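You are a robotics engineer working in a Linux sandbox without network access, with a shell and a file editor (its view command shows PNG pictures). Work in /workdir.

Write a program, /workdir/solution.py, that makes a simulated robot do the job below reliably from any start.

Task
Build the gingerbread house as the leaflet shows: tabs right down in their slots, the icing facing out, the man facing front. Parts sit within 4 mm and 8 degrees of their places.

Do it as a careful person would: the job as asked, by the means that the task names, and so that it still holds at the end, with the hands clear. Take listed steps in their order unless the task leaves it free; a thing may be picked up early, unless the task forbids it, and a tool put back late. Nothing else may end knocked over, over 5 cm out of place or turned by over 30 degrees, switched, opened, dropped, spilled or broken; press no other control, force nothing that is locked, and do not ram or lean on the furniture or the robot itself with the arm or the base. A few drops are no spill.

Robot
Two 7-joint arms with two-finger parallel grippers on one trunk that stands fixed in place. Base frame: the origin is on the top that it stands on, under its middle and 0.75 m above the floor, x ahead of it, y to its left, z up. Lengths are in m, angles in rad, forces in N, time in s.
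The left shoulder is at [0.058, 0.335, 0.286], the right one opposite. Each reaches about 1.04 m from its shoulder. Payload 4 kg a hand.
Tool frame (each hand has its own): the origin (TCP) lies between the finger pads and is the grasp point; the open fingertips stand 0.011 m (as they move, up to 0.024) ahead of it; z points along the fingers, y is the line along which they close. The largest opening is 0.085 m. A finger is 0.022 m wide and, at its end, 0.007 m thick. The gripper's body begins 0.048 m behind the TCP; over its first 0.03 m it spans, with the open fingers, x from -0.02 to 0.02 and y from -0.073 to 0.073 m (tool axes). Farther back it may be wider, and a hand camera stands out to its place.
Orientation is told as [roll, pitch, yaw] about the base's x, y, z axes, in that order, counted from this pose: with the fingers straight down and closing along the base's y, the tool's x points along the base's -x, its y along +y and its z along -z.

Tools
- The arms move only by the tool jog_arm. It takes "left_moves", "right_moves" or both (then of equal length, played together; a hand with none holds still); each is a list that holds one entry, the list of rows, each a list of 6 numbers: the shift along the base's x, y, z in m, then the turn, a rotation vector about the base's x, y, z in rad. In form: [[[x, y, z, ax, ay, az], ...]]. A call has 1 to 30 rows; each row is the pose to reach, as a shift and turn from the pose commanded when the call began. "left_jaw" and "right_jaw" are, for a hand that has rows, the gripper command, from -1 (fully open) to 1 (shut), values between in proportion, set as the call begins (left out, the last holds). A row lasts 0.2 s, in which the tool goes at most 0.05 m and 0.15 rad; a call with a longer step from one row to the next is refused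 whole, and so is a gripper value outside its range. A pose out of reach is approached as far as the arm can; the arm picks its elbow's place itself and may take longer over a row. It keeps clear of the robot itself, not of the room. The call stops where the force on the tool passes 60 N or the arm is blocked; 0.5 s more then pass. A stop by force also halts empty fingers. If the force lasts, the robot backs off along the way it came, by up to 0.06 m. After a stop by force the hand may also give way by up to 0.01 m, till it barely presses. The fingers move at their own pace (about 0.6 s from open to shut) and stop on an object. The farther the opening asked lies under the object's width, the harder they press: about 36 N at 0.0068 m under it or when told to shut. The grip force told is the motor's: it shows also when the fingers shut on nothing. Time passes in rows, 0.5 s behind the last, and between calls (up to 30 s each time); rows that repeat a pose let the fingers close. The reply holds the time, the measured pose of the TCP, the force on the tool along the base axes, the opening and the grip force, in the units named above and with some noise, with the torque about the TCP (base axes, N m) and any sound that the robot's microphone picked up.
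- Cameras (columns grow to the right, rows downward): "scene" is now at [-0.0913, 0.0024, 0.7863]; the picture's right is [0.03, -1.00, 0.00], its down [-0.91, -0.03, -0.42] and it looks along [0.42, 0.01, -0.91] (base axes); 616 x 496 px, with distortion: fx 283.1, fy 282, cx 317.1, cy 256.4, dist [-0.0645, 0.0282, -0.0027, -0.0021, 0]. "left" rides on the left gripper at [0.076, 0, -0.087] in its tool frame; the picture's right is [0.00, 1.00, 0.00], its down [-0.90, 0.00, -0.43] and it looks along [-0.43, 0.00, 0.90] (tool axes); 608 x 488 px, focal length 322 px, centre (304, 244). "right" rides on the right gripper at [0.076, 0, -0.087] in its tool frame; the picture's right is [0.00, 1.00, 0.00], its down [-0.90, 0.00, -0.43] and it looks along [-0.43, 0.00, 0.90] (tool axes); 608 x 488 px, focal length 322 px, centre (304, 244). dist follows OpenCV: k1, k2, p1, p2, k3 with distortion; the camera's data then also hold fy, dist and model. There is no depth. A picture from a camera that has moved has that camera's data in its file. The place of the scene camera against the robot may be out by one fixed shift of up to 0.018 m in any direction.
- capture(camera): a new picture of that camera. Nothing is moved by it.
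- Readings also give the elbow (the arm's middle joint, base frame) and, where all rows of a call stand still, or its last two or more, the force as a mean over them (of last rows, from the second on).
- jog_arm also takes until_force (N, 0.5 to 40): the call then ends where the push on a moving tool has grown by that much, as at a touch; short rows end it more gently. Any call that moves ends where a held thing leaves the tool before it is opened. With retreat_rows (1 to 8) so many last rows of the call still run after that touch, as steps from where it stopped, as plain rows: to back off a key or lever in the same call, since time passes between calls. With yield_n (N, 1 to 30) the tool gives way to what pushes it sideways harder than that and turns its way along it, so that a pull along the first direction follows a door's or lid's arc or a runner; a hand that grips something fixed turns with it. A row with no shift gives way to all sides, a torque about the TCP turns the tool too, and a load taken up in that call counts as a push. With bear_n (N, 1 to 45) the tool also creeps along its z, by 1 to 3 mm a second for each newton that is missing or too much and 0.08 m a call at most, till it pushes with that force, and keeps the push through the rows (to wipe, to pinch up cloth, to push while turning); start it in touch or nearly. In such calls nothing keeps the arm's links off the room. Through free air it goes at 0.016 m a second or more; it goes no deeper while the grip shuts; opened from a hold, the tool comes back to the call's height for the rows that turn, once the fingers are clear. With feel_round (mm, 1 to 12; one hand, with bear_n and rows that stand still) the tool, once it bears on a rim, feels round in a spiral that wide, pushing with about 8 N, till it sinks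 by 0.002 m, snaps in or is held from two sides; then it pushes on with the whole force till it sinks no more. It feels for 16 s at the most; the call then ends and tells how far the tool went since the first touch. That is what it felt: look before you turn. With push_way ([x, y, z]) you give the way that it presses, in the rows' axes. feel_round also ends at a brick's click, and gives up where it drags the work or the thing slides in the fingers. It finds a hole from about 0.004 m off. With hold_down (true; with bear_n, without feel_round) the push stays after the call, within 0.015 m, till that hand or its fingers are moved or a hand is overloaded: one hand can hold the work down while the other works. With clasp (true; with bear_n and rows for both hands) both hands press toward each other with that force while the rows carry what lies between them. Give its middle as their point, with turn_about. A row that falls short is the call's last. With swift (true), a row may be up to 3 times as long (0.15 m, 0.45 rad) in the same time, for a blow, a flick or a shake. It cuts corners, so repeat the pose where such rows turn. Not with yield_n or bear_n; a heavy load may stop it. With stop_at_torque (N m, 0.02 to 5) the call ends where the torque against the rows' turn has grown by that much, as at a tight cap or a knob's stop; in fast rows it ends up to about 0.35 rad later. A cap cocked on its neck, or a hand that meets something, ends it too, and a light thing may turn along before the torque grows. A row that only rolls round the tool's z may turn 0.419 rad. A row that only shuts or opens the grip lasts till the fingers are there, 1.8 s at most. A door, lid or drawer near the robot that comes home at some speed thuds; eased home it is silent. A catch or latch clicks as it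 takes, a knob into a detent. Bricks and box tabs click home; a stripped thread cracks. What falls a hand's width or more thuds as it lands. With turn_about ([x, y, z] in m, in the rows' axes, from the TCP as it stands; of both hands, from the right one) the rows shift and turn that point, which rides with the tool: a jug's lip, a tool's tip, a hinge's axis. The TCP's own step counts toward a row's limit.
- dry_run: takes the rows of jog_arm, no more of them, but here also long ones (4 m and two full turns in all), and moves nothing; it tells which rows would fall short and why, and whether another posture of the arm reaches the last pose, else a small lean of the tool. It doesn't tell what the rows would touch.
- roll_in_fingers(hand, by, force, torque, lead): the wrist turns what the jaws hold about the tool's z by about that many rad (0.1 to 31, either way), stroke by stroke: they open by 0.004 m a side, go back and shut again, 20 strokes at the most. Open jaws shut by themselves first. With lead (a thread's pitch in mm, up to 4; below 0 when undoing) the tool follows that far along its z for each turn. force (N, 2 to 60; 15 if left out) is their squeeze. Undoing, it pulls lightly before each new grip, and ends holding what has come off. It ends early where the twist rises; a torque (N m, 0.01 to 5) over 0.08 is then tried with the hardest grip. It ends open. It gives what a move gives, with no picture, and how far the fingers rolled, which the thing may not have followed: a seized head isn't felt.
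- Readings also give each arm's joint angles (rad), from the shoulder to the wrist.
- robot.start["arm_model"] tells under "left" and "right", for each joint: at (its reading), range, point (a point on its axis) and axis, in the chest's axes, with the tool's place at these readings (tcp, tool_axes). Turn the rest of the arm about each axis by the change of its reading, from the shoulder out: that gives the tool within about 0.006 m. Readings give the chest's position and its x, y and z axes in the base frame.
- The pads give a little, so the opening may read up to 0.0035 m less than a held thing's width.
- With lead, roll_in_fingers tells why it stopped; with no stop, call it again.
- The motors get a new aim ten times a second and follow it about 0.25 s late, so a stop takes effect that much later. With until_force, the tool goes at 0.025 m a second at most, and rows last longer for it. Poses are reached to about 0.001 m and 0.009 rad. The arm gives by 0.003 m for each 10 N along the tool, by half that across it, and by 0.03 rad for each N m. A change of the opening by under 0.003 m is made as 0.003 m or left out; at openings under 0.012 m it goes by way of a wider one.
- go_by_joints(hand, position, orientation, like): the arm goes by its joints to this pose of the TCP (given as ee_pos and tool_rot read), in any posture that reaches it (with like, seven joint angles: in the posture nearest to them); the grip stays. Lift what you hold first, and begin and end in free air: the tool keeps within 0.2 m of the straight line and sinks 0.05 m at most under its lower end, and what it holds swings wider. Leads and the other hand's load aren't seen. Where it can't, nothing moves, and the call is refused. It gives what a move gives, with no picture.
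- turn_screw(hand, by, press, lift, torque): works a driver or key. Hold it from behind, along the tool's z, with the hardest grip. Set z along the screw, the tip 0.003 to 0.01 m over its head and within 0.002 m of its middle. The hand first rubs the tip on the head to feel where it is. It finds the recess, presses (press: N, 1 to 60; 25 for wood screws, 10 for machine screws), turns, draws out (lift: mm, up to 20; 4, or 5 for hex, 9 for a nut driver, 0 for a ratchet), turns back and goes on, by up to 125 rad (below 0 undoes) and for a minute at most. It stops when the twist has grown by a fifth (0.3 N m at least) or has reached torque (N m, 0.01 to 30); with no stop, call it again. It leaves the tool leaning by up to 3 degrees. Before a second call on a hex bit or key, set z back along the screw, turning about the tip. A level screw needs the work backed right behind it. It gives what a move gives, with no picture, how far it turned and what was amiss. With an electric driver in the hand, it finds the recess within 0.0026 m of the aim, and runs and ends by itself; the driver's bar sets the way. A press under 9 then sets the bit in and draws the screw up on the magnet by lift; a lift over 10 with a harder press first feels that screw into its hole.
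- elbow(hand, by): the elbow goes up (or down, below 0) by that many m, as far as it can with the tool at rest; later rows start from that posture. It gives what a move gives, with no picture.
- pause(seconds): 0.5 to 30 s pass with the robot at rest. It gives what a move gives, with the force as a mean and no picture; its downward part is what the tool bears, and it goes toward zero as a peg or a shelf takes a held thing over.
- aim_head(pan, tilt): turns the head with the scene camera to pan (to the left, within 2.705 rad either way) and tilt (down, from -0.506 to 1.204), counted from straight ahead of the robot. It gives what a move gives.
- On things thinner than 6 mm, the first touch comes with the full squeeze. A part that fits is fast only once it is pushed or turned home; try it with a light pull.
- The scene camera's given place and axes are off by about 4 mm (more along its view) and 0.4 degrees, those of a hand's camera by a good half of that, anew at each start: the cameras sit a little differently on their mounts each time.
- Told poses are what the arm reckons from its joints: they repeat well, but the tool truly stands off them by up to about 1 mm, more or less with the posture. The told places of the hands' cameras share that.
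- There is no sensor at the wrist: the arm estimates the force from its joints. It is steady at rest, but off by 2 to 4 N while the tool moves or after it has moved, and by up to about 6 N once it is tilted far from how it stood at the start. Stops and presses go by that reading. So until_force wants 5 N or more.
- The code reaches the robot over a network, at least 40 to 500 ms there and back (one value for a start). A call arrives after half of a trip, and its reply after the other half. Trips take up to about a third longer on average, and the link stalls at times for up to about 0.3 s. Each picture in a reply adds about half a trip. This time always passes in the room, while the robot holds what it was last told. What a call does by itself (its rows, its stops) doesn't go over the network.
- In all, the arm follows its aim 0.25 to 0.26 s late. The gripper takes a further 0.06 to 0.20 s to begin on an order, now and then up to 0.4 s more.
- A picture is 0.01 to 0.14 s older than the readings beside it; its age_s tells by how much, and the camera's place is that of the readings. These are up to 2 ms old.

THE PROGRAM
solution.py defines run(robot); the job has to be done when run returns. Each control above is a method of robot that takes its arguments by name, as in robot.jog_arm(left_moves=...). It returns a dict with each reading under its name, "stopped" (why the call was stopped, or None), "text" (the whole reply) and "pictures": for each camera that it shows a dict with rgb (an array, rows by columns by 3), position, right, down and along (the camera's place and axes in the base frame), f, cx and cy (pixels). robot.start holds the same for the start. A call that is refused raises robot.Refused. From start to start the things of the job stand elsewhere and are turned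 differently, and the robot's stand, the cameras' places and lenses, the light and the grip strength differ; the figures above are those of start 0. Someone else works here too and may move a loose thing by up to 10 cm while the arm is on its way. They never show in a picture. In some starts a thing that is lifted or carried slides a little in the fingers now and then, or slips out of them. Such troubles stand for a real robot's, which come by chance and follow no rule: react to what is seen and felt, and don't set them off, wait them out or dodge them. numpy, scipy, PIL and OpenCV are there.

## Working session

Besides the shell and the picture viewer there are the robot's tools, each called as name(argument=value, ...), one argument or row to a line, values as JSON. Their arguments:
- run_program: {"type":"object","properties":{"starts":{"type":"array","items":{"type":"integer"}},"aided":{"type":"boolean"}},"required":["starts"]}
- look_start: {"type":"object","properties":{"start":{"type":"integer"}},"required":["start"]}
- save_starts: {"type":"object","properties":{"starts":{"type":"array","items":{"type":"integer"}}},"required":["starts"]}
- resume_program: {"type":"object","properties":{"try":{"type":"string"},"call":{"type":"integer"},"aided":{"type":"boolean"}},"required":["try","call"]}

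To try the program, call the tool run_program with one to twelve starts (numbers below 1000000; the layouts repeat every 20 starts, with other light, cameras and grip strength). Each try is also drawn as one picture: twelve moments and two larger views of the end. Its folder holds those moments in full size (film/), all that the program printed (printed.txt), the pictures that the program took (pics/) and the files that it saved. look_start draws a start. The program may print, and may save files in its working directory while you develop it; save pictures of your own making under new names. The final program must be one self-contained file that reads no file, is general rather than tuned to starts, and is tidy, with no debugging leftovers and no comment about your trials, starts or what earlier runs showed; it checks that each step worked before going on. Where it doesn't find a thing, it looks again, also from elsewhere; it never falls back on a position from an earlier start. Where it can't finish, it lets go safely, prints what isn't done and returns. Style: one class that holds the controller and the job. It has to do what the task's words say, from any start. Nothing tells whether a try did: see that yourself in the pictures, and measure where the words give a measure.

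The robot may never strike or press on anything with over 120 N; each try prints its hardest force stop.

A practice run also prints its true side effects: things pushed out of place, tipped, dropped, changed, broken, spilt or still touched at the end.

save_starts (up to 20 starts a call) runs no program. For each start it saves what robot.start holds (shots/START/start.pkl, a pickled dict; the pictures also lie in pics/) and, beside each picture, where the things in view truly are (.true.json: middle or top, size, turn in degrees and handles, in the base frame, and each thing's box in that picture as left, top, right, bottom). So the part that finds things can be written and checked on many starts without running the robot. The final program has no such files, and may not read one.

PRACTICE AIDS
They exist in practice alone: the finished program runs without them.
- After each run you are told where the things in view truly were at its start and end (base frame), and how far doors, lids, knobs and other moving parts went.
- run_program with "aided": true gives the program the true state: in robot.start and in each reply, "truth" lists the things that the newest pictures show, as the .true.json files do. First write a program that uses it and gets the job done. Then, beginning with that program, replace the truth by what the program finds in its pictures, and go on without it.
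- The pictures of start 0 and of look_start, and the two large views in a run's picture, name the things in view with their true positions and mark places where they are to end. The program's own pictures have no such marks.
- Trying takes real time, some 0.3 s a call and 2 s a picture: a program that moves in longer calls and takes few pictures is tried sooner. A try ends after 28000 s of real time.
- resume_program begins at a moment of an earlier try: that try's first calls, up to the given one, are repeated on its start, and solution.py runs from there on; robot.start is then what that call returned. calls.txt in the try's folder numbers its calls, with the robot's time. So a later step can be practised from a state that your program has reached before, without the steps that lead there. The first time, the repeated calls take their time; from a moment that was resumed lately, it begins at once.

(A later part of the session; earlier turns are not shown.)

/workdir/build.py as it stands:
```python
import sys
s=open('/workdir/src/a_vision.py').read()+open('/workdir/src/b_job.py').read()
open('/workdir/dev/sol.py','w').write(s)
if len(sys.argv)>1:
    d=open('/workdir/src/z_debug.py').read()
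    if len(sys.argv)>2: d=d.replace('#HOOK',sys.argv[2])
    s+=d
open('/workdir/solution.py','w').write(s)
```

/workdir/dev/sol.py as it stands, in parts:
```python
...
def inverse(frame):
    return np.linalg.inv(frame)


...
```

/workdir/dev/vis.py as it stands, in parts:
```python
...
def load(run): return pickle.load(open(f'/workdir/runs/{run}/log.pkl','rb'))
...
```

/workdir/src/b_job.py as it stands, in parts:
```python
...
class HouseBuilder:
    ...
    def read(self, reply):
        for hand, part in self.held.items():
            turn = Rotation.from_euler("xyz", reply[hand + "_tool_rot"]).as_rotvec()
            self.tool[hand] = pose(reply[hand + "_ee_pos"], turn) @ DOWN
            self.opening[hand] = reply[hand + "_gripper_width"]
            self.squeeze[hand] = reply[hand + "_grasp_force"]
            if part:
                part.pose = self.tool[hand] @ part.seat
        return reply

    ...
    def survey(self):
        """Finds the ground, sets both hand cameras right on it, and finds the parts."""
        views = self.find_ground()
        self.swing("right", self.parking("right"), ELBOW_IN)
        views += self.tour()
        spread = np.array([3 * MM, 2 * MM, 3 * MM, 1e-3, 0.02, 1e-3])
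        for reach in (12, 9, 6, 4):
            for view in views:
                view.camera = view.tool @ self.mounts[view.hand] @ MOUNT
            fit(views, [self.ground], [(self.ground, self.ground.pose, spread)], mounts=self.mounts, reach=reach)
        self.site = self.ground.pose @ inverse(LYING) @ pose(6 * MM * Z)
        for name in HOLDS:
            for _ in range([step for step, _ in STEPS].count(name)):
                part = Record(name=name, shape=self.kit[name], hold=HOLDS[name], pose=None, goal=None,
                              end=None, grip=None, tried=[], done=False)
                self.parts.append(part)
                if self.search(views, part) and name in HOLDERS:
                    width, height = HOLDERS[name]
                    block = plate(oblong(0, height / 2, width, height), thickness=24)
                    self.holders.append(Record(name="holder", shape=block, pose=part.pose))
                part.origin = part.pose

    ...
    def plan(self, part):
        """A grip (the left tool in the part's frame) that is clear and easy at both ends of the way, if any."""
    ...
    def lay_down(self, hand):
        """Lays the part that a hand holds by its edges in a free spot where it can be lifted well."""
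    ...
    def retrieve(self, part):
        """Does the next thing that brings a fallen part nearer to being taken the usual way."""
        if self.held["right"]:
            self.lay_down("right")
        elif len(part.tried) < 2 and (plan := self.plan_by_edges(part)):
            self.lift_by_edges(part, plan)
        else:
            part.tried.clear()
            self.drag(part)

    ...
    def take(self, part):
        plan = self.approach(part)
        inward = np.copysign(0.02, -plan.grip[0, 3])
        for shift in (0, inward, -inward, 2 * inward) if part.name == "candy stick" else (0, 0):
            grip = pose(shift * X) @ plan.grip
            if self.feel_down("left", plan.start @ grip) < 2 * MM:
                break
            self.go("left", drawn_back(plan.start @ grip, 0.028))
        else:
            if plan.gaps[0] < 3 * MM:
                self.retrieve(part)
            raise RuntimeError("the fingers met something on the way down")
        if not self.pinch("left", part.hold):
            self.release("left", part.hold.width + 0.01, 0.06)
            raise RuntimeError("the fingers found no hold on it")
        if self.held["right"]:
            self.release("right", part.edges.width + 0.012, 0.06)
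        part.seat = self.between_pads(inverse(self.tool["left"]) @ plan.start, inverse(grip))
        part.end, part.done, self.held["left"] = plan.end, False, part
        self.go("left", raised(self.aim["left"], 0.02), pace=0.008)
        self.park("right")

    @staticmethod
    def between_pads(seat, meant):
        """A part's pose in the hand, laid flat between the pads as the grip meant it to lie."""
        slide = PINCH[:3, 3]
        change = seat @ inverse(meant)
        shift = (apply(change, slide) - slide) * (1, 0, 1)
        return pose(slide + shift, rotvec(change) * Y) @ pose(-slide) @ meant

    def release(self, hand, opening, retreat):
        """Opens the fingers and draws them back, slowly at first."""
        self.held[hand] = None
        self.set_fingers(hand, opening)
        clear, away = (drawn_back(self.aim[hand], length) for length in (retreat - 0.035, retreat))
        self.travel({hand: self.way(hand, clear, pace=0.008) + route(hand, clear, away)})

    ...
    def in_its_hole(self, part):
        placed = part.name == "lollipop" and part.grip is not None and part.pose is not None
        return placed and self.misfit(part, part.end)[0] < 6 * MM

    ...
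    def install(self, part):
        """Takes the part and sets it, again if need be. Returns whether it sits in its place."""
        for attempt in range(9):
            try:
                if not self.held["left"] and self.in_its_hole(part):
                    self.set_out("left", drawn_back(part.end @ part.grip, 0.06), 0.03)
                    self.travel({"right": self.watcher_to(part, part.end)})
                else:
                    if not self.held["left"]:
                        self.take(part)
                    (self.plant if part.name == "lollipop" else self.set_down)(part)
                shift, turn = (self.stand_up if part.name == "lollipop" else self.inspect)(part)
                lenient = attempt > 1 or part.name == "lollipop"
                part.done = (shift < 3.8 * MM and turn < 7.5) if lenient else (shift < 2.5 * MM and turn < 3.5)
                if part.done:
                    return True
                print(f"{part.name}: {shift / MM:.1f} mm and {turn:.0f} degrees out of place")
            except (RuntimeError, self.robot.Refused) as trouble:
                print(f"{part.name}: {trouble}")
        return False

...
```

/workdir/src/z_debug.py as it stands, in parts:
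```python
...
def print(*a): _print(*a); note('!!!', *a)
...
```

run_program(
  starts=[200,218,204,213],
)

```text
start 200: the program ran to its end; ended at 324 s after 182 calls; force stops 0; side effects: none; picture: runs/036_start200/film.png
truly, at the start (base frame, m): door gable middle [0.263, -0.143, 0.076], turned 45.0 degrees; window gable middle [0.173, -0.053, 0.076], turned 45.0 degrees; gingerbread wall middle [0.581, 0.204, 0.043], turned 45.0 degrees; gingerbread wall middle [0.507, 0.278, 0.043], turned 45.0 degrees; gingerbread fir middle [0.315, -0.251, 0.054], turned 45.0 degrees; gingerbread fir middle [0.704, 0.152, 0.054], turned 45.0 degrees; gingerbread man middle [0.376, -0.192, 0.05], turned 45.0 degrees; gingerbread roof middle [0.121, -0.197, 0.05], turned 135.0 degrees; gingerbread roof middle [0.646, 0.328, 0.05], turned -45.0 degrees; candy stick middle [0.713, 0.113, 0.02], turned 42.0 degrees; lollipop middle [0.643, 0.092, 0.049], turned 45.0 degrees; lollipop middle [0.76, 0.209, 0.049], turned 45.0 degrees; gingerbread leaflet middle [0.235, 0.241, 0.133], turned 45.0 degrees; gingerbread ground middle [0.407, 0.053, 0.019], turned 45.0 degrees; gingerbread work board middle [0.435, 0.032, 0.013], turned 45.0 degrees; spinner lid middle [0.503, 0.649, 0.156], turned to -0.0 degrees (shut 0.0, open 100.0)
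truly, at the end (base frame, m): door gable middle [0.428, 0.032, 0.08], turned 45.0 degrees; window gable middle [0.356, 0.104, 0.08], turned -135.0 degrees; gingerbread wall middle [0.354, 0.032, 0.047], turned -46.0 degrees; gingerbread wall middle [0.428, 0.106, 0.047], turned 135.0 degrees; gingerbread fir middle [0.315, -0.251, 0.054], turned 45.0 degrees; gingerbread fir middle [0.704, 0.152, 0.054], turned 45.0 degrees; gingerbread man middle [0.376, -0.192, 0.05], turned 45.0 degrees; gingerbread roof middle [0.421, 0.099, 0.104], turned 135.0 degrees; gingerbread roof middle [0.362, 0.038, 0.104], turned -45.0 degrees; candy stick middle [0.391, 0.068, 0.14], turned -45.0 degrees; lollipop middle [0.643, 0.092, 0.049], turned 45.0 degrees; gingerbread ground middle [0.407, 0.053, 0.019], turned 45.0 degrees; gingerbread leaflet middle [0.235, 0.241, 0.133], turned 45.0 degrees; gingerbread work board middle [0.435, 0.032, 0.013], turned 45.0 degrees
truly, parts that move: spinner lid turns from 0 (shut) to 100 (open) degrees: -0 at the start, -0 to -0 on the way, -0 at the end; coffee mill crank turns from 0 (shut) to 360 (open) degrees: -0 at the start, -0 to -0 on the way, -0 at the end; spinner basket turns from 0 (shut) to 360 (open) degrees: -0 at the start, -0 to -0 on the way, -0 at the end
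Not done: lollipop, lollipop, man, fir, fir
calls 182 t 323.5 site [405.95  53.27  26.63   0.07   0.05  45.01]

start 218: the program ran to its end; ended at 320 s after 188 calls; force stops 0; side effects: none; picture: runs/036_start218/film.png
truly, at the start (base frame, m): door gable middle [0.298, -0.107, 0.076], turned 45.0 degrees; window gable middle [0.209, -0.018, 0.076], turned 45.0 degrees; gingerbread wall middle [0.616, 0.239, 0.043], turned 45.0 degrees; gingerbread wall middle [0.542, 0.314, 0.043], turned 45.0 degrees; gingerbread fir middle [0.35, -0.216, 0.054], turned 45.0 degrees; gingerbread fir middle [0.739, 0.187, 0.054], turned 45.0 degrees; gingerbread man middle [0.411, -0.157, 0.05], turned 45.0 degrees; gingerbread roof middle [0.157, -0.162, 0.05], turned 135.0 degrees; gingerbread roof middle [0.681, 0.363, 0.05], turned -45.0 degrees; candy stick middle [0.687, 0.067, 0.02], turned -154.0 degrees; lollipop middle [0.679, 0.127, 0.049], turned 45.0 degrees; lollipop middle [0.796, 0.244, 0.049], turned 45.0 degrees; spinner lid middle [0.539, 0.685, 0.156], turned to -0.0 degrees (shut 0.0, open 100.0); spinner basket middle [0.534, 0.689, 0.08], turned to -0.0 degrees (shut 0.0, open 360.0); salad spinner middle [0.535, 0.703, 0.079], turned 45.0 degrees; spinner crank middle [0.661, 0.816, 0.063], turned to -0.0 degrees (shut 0.0, open 360.0)
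truly, at the end (base frame, m): door gable middle [0.463, 0.067, 0.08], turned 45.0 degrees; window gable middle [0.391, 0.139, 0.08], turned -135.0 degrees; gingerbread wall middle [0.389, 0.067, 0.047], turned -45.0 degrees; gingerbread wall middle [0.464, 0.141, 0.047], turned 135.0 degrees; gingerbread fir middle [0.35, -0.216, 0.054], turned 45.0 degrees; gingerbread fir middle [0.739, 0.187, 0.054], turned 45.0 degrees; gingerbread man middle [0.411, -0.157, 0.05], turned 45.0 degrees; gingerbread roof middle [0.457, 0.133, 0.104], turned 135.0 degrees; gingerbread roof middle [0.397, 0.073, 0.104], turned -45.0 degrees; candy stick middle [0.427, 0.104, 0.14], turned 135.0 degrees; lollipop middle [0.679, 0.127, 0.049], turned 45.0 degrees; lollipop middle [0.796, 0.244, 0.049], turned 45.0 degrees; gingerbread ground middle [0.442, 0.088, 0.019], turned 45.0 degrees; gingerbread leaflet middle [0.255, 0.267, 0.133], turned 43.0 degrees; gingerbread work board middle [0.47, 0.067, 0.013], turned 45.0 degrees
truly, parts that move: spinner lid turns from 0 (shut) to 100 (open) degrees: -0 at the start, -0 to -0 on the way, -0 at the end; spinner basket turns from 0 (shut) to 360 (open) degrees: -0 at the start, -0 to -0 on the way, -0 at the end; spinner crank turns from 0 (shut) to 360 (open) degrees: -0 at the start, -0 to -0 on the way, -0 at the end; nutcracker lever turns from 95 (shut) to 0 (open) degrees: 95 at the start, 95 to 95 on the way, 95 at the end; coffee mill crank turns from 0 (shut) to 360 (open) degrees: -0 at the start, -0 to -0 on the way, -0 at the end
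Not done: lollipop, lollipop, man, fir, fir
calls 188 t 320.4 site [441.6   88.54  25.89   0.13   0.12  45.04]

start 204: the program ran to its end; ended at 368 s after 186 calls; force stops 0; side effects: none; picture: runs/036_start204/film.png
truly, at the start (base frame, m): door gable middle [0.263, -0.143, 0.076], turned 45.0 degrees; window gable middle [0.173, -0.053, 0.076], turned 45.0 degrees; gingerbread wall middle [0.581, 0.204, 0.043], turned 45.0 degrees; gingerbread wall middle [0.507, 0.278, 0.043], turned 45.0 degrees; gingerbread fir middle [0.315, -0.251, 0.054], turned 45.0 degrees; gingerbread fir middle [0.704, 0.152, 0.054], turned 45.0 degrees; gingerbread man middle [0.376, -0.192, 0.05], turned 45.0 degrees; gingerbread roof middle [0.121, -0.197, 0.05], turned 135.0 degrees; gingerbread roof middle [0.646, 0.328, 0.05], turned -45.0 degrees; candy stick middle [0.566, -0.055, 0.02], turned 30.0 degrees; lollipop middle [0.643, 0.092, 0.049], turned 45.0 degrees; lollipop middle [0.76, 0.209, 0.049], turned 45.0 degrees; gingerbread ground middle [0.407, 0.053, 0.019], turned 45.0 degrees; gingerbread work board middle [0.435, 0.032, 0.013], turned 45.0 degrees; gingerbread leaflet middle [0.23, 0.237, 0.133], turned 45.0 degrees
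truly, at the end (base frame, m): door gable middle [0.427, 0.032, 0.08], turned 45.0 degrees; window gable middle [0.356, 0.104, 0.08], turned -135.0 degrees; gingerbread wall middle [0.353, 0.031, 0.047], turned -45.0 degrees; gingerbread wall middle [0.429, 0.106, 0.047], turned 135.0 degrees; gingerbread fir middle [0.315, -0.251, 0.054], turned 45.0 degrees; gingerbread fir middle [0.704, 0.152, 0.054], turned 45.0 degrees; gingerbread man middle [0.376, -0.192, 0.05], turned 45.0 degrees; gingerbread roof middle [0.422, 0.098, 0.104], turned 135.0 degrees; gingerbread roof middle [0.362, 0.038, 0.104], turned -45.0 degrees; candy stick middle [0.39, 0.069, 0.14], turned -45.0 degrees; lollipop middle [0.643, 0.092, 0.049], turned 45.0 degrees; gingerbread ground middle [0.407, 0.053, 0.019], turned 45.0 degrees; gingerbread leaflet middle [0.23, 0.237, 0.133], turned 45.0 degrees; gingerbread work board middle [0.435, 0.032, 0.013], turned 45.0 degrees
truly, parts that move: coffee mill crank turns from 0 (shut) to 360 (open) degrees: -0 at the start, -0 to -0 on the way, -0 at the end; spinner lid turns from 0 (shut) to 100 (open) degrees: -0 at the start, -0 to -0 on the way, -0 at the end; spinner basket turns from 0 (shut) to 360 (open) degrees: -0 at the start, -0 to -0 on the way, -0 at the end
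Not done: lollipop, lollipop, man, fir, fir
calls 186 t 367.4 site [406.21  52.95  25.36   0.04   0.15  45.01]

start 213: the program ran to its end; ended at 378 s after 198 calls; force stops 0; side effects: none; picture: runs/036_start213/film.png
truly, at the start (base frame, m): door gable middle [0.263, -0.143, 0.076], turned 45.0 degrees; window gable middle [0.173, -0.053, 0.076], turned 45.0 degrees; gingerbread wall middle [0.581, 0.204, 0.043], turned 45.0 degrees; gingerbread wall middle [0.507, 0.278, 0.043], turned 45.0 degrees; gingerbread fir middle [0.315, -0.251, 0.054], turned 45.0 degrees; gingerbread fir middle [0.704, 0.152, 0.054], turned 45.0 degrees; gingerbread man middle [0.376, -0.192, 0.05], turned 45.0 degrees; gingerbread roof middle [0.121, -0.197, 0.05], turned 135.0 degrees; gingerbread roof middle [0.646, 0.328, 0.05], turned -45.0 degrees; candy stick middle [0.606, 0.003, 0.02], turned 51.0 degrees; lollipop middle [0.645, 0.093, 0.049], turned 45.0 degrees; lollipop middle [0.761, 0.209, 0.049], turned 45.0 degrees; gingerbread leaflet middle [0.23, 0.237, 0.133], turned 45.0 degrees; gingerbread ground middle [0.407, 0.053, 0.019], turned 45.0 degrees; gingerbread work board middle [0.435, 0.032, 0.013], turned 45.0 degrees
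truly, at the end (base frame, m): door gable middle [0.427, 0.032, 0.08], turned 45.0 degrees; window gable middle [0.355, 0.104, 0.08], turned -135.0 degrees; gingerbread wall middle [0.354, 0.031, 0.047], turned -45.0 degrees; gingerbread wall middle [0.428, 0.106, 0.047], turned 135.0 degrees; gingerbread fir middle [0.315, -0.251, 0.054], turned 45.0 degrees; gingerbread fir middle [0.704, 0.152, 0.054], turned 45.0 degrees; gingerbread man middle [0.376, -0.192, 0.05], turned 45.0 degrees; gingerbread roof middle [0.421, 0.098, 0.104], turned 135.0 degrees; gingerbread roof middle [0.362, 0.037, 0.104], turned -45.0 degrees; candy stick middle [0.392, 0.067, 0.14], turned -45.0 degrees; lollipop middle [0.645, 0.093, 0.049], turned 45.0 degrees; gingerbread ground middle [0.407, 0.053, 0.019], turned 45.0 degrees; gingerbread leaflet middle [0.23, 0.237, 0.133], turned 45.0 degrees; gingerbread work board middle [0.435, 0.032, 0.013], turned 45.0 degrees
truly, parts that move: coffee mill crank turns from 0 (shut) to 360 (open) degrees: -0 at the start, -0 to -0 on the way, -0 at the end; spinner lid turns from 0 (shut) to 100 (open) degrees: -0 at the start, -0 to -0 on the way, -0 at the end; spinner basket turns from 0 (shut) to 360 (open) degrees: -0 at the start, -0 to -0 on the way, -0 at the end
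Not done: lollipop, lollipop, man, fir, fir
calls 198 t 377.6 site [406.45  52.41  25.89   0.05   0.05  45.05]
```

```bash
cd /workdir; for d in runs/036_*; do echo "$d"; grep "!!! off" $d/detail.txt; awk '/===== candy stick/{f=1} /===== lollipop/{f=0} f' $d/detail.txt | grep -E "^plan|SEATED|INSPECT|!!!|GRIP|jog" | sed 's/candy stick//; s/  */ /g; s/ jL.*//' | cut -c1-130; done
```

```text
runs/036_start200
!!! off 0.054
plan [-24. 0. 24.5 0. 0. 180. ] gaps [5.84 0.5 ]
162 288.4 jog 12 r [-259. -499.8 250.2] F [0.8, -0.5, 0.5] w 0.0851 0.1
163 294.7 jog 28 l [ 234.3 -174.7 69. ] F [-1.0, -0.9, 1.1] w 0.0265 0.0
plan [24. 0. 24.5 0. 0. 0. ] gaps [5.75 0.5 ]
165 299.6 jog 14 lU [ 233.5 -173.1 11.6] F [-1.5, -0.9, 1.8] w 0.0265 0.0
166 301.0 jog 2 l [ 233.4 -173. 11.6] F [-0.6, -0.5, 1.9] w 0.0161 22.5 
GRIP left 16.1/22.5
167 302.1 jog 3 l [ 233.4 -173.6 32. ] F [0.4, -1.1, -0.2] w 0.0161 22.9 
168 306.3 jog 14 l [-24.3 22.3 163.4] F [0.4, 0.0, -0.2] w 0.0161 22.9
171 311.5 jog 15 l [ 0.4 47.3 153.4] F [-0.2, -0.5, -0.3] w 0.0161 22.1
174 314.1 jog 8 lU [ -0.3 47.4 131.5] F [-0.4, -0.5, -0.2] w 0.0161 21.9 
SEATED [-0.4 0.22 0.26 -0.11 0.01 0.18]
177 315.5 jog 1 l [ -0.2 47.2 131.5] F [-1.3, -0.3, 1.4] w 0.0205 0.1 
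178 317.1 jog 5 l [ 0.1 47.5 192. ] F [0.3, 0.0, -1.0] w 0.0205 0.1 
INSPECT 0.6 0.3 m 0.36/183
181 322.0 jog 12 r [-259.8 -499.9 249.7] F [-0.5, 0.5, 0.1] w 0.0851 0.0
182 323.5 jog 5 l [100. 50.3 280. ] F [0.2, -0.9, 1.4] w 0.0205 0.0 
!!! Not done: lollipop, lollipop, man, fir, fir
runs/036_start204
!!! off 0.054
plan [ 0. 0. 24.5 0. 0. 0. ] gaps [5.21 0.5 ]
166 330.6 jog 12 r [-259.7 -500.1 250.7] F [-1.5, 0.3, -0.6] w 0.0853 0.0
167 336.8 jog 26 l [ -14.2 -177.6 68.9] F [1.7, 0.2, 0.4] w 0.0257 0.1
plan [ 0. 0. 24.5 0. 0. 0. ] gaps [5.67 0.5 ]
169 342.5 jog 14 lU [ -21.4 -172.8 12.2] F [0.4, 0.9, 1.8] w 0.0257 0.1
170 344.1 jog 2 l [ -21.3 -172.7 12.2] F [0.1, 1.1, 2.8] w 0.0161 21.6 
GRIP left 16.1/21.6
171 345.4 jog 3 l [ -21.1 -172.8 32.5] F [-0.1, 1.0, -2.0] w 0.0161 21.6 
172 348.6 jog 11 l [-53.8 21.9 164. ] F [0.9, 0.8, -0.1] w 0.0161 21.4
175 354.1 jog 15 l [ -0. 82.7 154. ] F [-0.1, 1.3, 0.6] w 0.0161 21.3
178 357.0 jog 6 lU [ -0.5 82.7 142.3] F [0.9, 1.8, 1.3] w 0.0161 20.9 
SEATED [-0.08 -0.19 10.95 -0.02 -0.07 0.23]
181 359.1 jog 1 l [ -0.4 82.7 142.2] F [0.8, 1.7, 1.2] w 0.0205 0.1 
182 360.9 jog 5 l [ -0.5 82.5 202.7] F [0.1, 1.0, -0.7] w 0.0205 0.1 
INSPECT 1.9 1.0 m 0.36/158
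185 365.7 jog 12 r [-260.3 -500.5 250. ] F [-0.6, 0.2, 0.3] w 0.0853 0.1
186 367.4 jog 5 l [ 99.9 50.4 279.8] F [0.4, -0.2, -0.4] w 0.0205 0.0 
!!! Not done: lollipop, lollipop, man, fir, fir
runs/036_start213
!!! off 0.045
plan [ 0. 0. 24.5 0. 0. 180. ] gaps [5.51 0.5 ]
178 340.5 jog 12 r [-260.3 -499.9 250.1] F [-0.6, -1.4, 1.2] w 0.0852 0.1
179 347.2 jog 29 l [ 150.2 -172.3 66.9] F [0.8, -0.5, 1.5] w 0.0256 0.1
plan [ 0. 0. 24.5 0. 0. 180. ] gaps [5.68 0.5 ]
181 352.7 jog 14 lU [ 150.5 -172.2 12.4] F [1.5, -0.2, 0.5] w 0.0256 0.1
182 354.0 jog 2 l [ 150.7 -172.2 12.4] F [1.2, -0.2, 0.7] w 0.0161 17.3 
GRIP left 16.1/17.3
183 355.3 jog 3 l [ 151.5 -172. 33.4] F [0.6, -0.7, -0.3] w 0.0161 16.4 
184 358.3 jog 11 l [ 44.3 22.3 163.7] F [1.0, 0.1, -1.1] w 0.0161 16.8
187 363.5 jog 15 l [ 0.2 -23.7 154.8] F [1.4, 0.0, 1.3] w 0.0161 17.5
190 366.4 jog 6 lU [ -0.5 -24.2 142.3] F [0.0, 0.3, 1.4] w 0.0161 17.2 
SEATED [ 0.24 -0. 9.88 -0.08 0.04 -0.3 ]
193 368.8 jog 1 l [ -0.3 -24.3 142.4] F [0.1, 0.4, 1.6] w 0.0208 0.1 
194 370.6 jog 5 l [ -0.5 -24.1 203. ] F [1.3, 0.2, 1.2] w 0.0208 0.1 
INSPECT 1.7 0.4 m 0.38/190
197 375.7 jog 12 r [-260.4 -500.3 250.2] F [-0.8, -1.4, 0.0] w 0.0852 0.1
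198 377.6 jog 6 l [100.4 50.1 280.2] F [1.7, -0.1, 0.4] w 0.0208 0.0 
!!! Not done: lollipop, lollipop, man, fir, fir
runs/036_start218
!!! off 0.036
plan [24. 0. 24.5 0. 0. 0. ] gaps [5.36 1. ]
168 287.8 jog 12 r [-259.8 -499.5 249.9] F [0.2, 0.1, -1.1] w 0.0851 0.1
169 293.9 jog 26 l [ 123.8 -177.8 67.6] F [1.1, 1.0, 2.0] w 0.0264 0.0
plan [24. 0. 24.5 0. 0. 0. ] gaps [2. 1.]
171 299.2 jog 14 lU [ 131.1 -178.9 12.3] F [1.1, 1.4, 1.9] w 0.0264 0.0
172 300.4 jog 2 l [ 131.1 -178.9 12.4] F [0.6, 1.4, 3.2] w 0.0161 15.9 
GRIP left 16.1/15.9
173 301.5 jog 3 l [ 131.3 -179. 32.6] F [2.6, 0.5, -1.1] w 0.0161 15.0 
174 304.7 jog 12 l [-35.9 22.4 164.5] F [3.1, 0.4, 0.8] w 0.0161 15.7
177 309.2 jog 15 l [ -0. 51.1 154.1] F [1.4, -0.1, 1.6] w 0.0161 16.0
180 311.9 jog 8 lU [ 0.4 51.5 132.2] F [1.8, -0.2, 0.7] w 0.0161 15.6 
SEATED [-0.6 -0.61 0.8 0.05 0.31 -0.04]
183 313.2 jog 1 l [ 0.4 51.4 132.5] F [1.7, -0.1, 1.3] w 0.0209 0.1 
184 314.8 jog 5 l [ -0.3 51.5 193. ] F [1.5, -0.4, 0.5] w 0.0209 0.1 
INSPECT 0.6 0.4 m 0.37/183
187 318.8 jog 12 r [-260.4 -499.9 249.9] F [-1.3, 0.7, -0.6] w 0.0851 0.0
188 320.4 jog 5 l [ 99.5 50. 279.9] F [1.4, 0.7, 0.0] w 0.0209 0.0 
!!! Not done: lollipop, lollipop, man, fir, fir
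```

View /workdir/runs/036_start218/film.png

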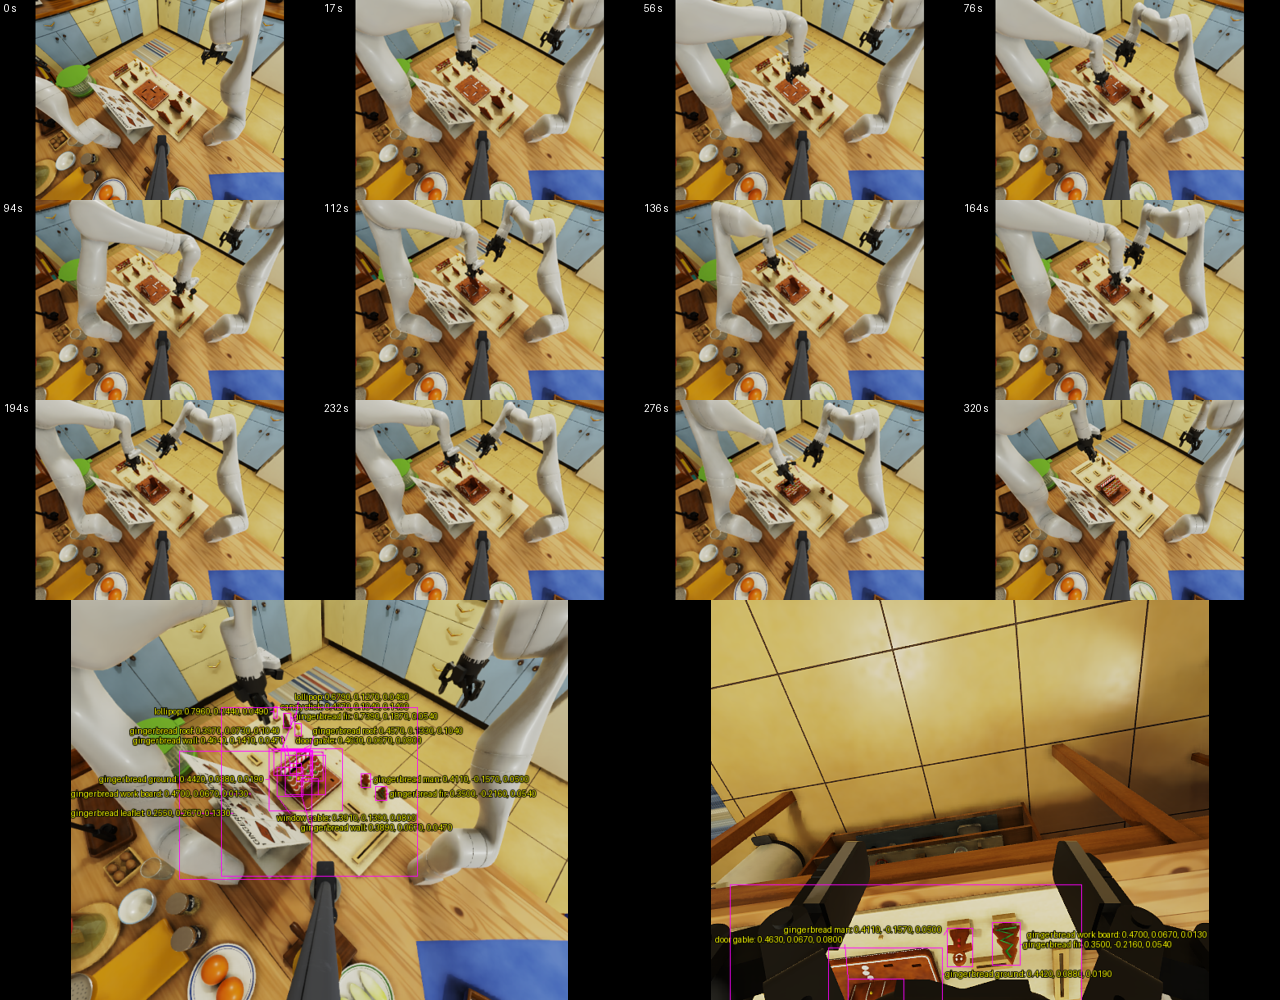

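```bash
cd /workdir; ls shots | tr '\n' ' '; python3 - <<'EOF'
import json,glob
for s in sorted(glob.glob('shots/*'), key=lambda s:int(s.split('/')[1])):
    seen=set()
    for f in glob.glob(s+'/**/*.true.json',recursive=True):
        d=json.load(open(f)); d=d if isinstance(d,list) else d.get('things') or d
        for t in d:
            if isinstance(t,dict) and 'leaflet' in t['name']: seen.add((tuple(t['centre']),t.get('yaw'),tuple(t.get('size',()))))
    print(s,seen)
EOF
grep -n "F \[" runs/036_start218/detail.txt | sed 's/ jL.*//' | awk -F'F \\[' '{split($2,a,/[],]/); m=sqrt(a[1]^2+a[2]^2+a[3]^2); if (m>4.5) print}' | cut -c1-200
```

```text
0 1 10 11 12 13 14 15 16 17 18 19 2 3 4 5 6 7 8 9 shots/0 {((0.235, 0.241, 0.133), 45.0, (0.42, 0.193, 0.265))}
shots/1 {((0.23, 0.237, 0.133), 45.0, (0.42, 0.193, 0.265))}
shots/2 {((0.224, 0.232, 0.133), 46.0, (0.42, 0.193, 0.265))}
shots/3 set()
shots/4 {((0.23, 0.237, 0.133), 45.0, (0.42, 0.193, 0.265))}
shots/5 {((0.23, 0.237, 0.133), 45.0, (0.42, 0.193, 0.265))}
shots/6 {((0.23, 0.237, 0.133), 45.0, (0.42, 0.193, 0.265))}
shots/7 {((0.265, 0.272, 0.133), 45.0, (0.42, 0.193, 0.265))}
shots/8 {((0.23, 0.237, 0.133), 45.0, (0.42, 0.193, 0.265))}
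shots/9 {((0.23, 0.237, 0.133), 45.0, (0.42, 0.193, 0.265))}
shots/10 {((0.227, 0.239, 0.133), 46.0, (0.42, 0.193, 0.265))}
shots/11 {((0.216, 0.221, 0.133), 45.0, (0.42, 0.193, 0.265))}
shots/12 {((0.227, 0.232, 0.133), 45.0, (0.42, 0.193, 0.265))}
shots/13 {((0.23, 0.237, 0.133), 45.0, (0.42, 0.193, 0.265))}
shots/14 {((0.3, 0.312, 0.133), 45.0, (0.42, 0.193, 0.265))}
shots/15 {((0.265, 0.272, 0.133), 45.0, (0.42, 0.193, 0.265))}
shots/16 {((0.225, 0.234, 0.133), 45.0, (0.42, 0.193, 0.265))}
shots/17 {((0.23, 0.237, 0.133), 45.0, (0.42, 0.193, 0.265))}
shots/18 {((0.255, 0.267, 0.133), 43.0, (0.42, 0.193, 0.265))}
shots/19 {((0.23, 0.237, 0.133), 45.0, (0.42, 0.193, 0.265))}
97:55 114.5 jog 7 lU [  0.2 -28.3 111.4] F [0.8, -0.3, 5.3] w 0.0077 4.9 
223:140 241.1 jog 9 lU [ 11.6  30.1 111.9] F [2.6, 1.9, 4.3] w 0.0068 4.1 
228:143 242.9 jog 1 l [ 11.5  30.2 111.8] F [2.4, 1.5, 4.6] w 0.0205 0.0 
```

```bash
cd /workdir; python3 - <<'EOF'
p='src/b_job.py'; s=open(p).read()
def rep(a,b):
    global s
    assert s.count(a)==1,(a,s.count(a)); s=s.replace(a,b)
rep('end=None, grip=None, tried=[], done=False)','end=None, grip=None, edges=None, tried=[], done=False)')
rep('''        if self.held["right"]:
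            self.release("right", part.edges.width + 0.012, 0.06)
        part.seat = self.between_pads(inverse(self.tool["left"]) @ plan.start, inverse(grip))
        part.end, part.done, self.held["left"] = plan.end, False, part
''','''        part.seat = self.between_pads(inverse(self.tool["left"]) @ plan.start, inverse(grip))
        part.end, part.edges, part.done, self.held["left"] = plan.end, None, False, part
        if self.held["right"]:
            self.release("right", self.opening["right"] + 0.012, 0.06)
''')
rep('''            try:
                if not self.held["left"] and self.in_its_hole(part):
''','''            try:
                if self.held["left"] and part.edges:
                    self.lay_down("left")
                if not self.held["left"] and self.in_its_hole(part):
''')
rep('''        if self.held["right"]:
            self.lay_down("right")
        part = self.held["left"]
        if part:
''','''        for hand, part in self.held.items():
            if part and part.edges:
                self.lay_down(hand)
        part = self.held["left"]
        if part:
''')
open(p,'w').write(s)
EOF
python3 build.py debug; awk 'length>120' dev/sol.py | wc -l; awk 'length>110' dev/sol.py | wc -l
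```

```text
3
23
```

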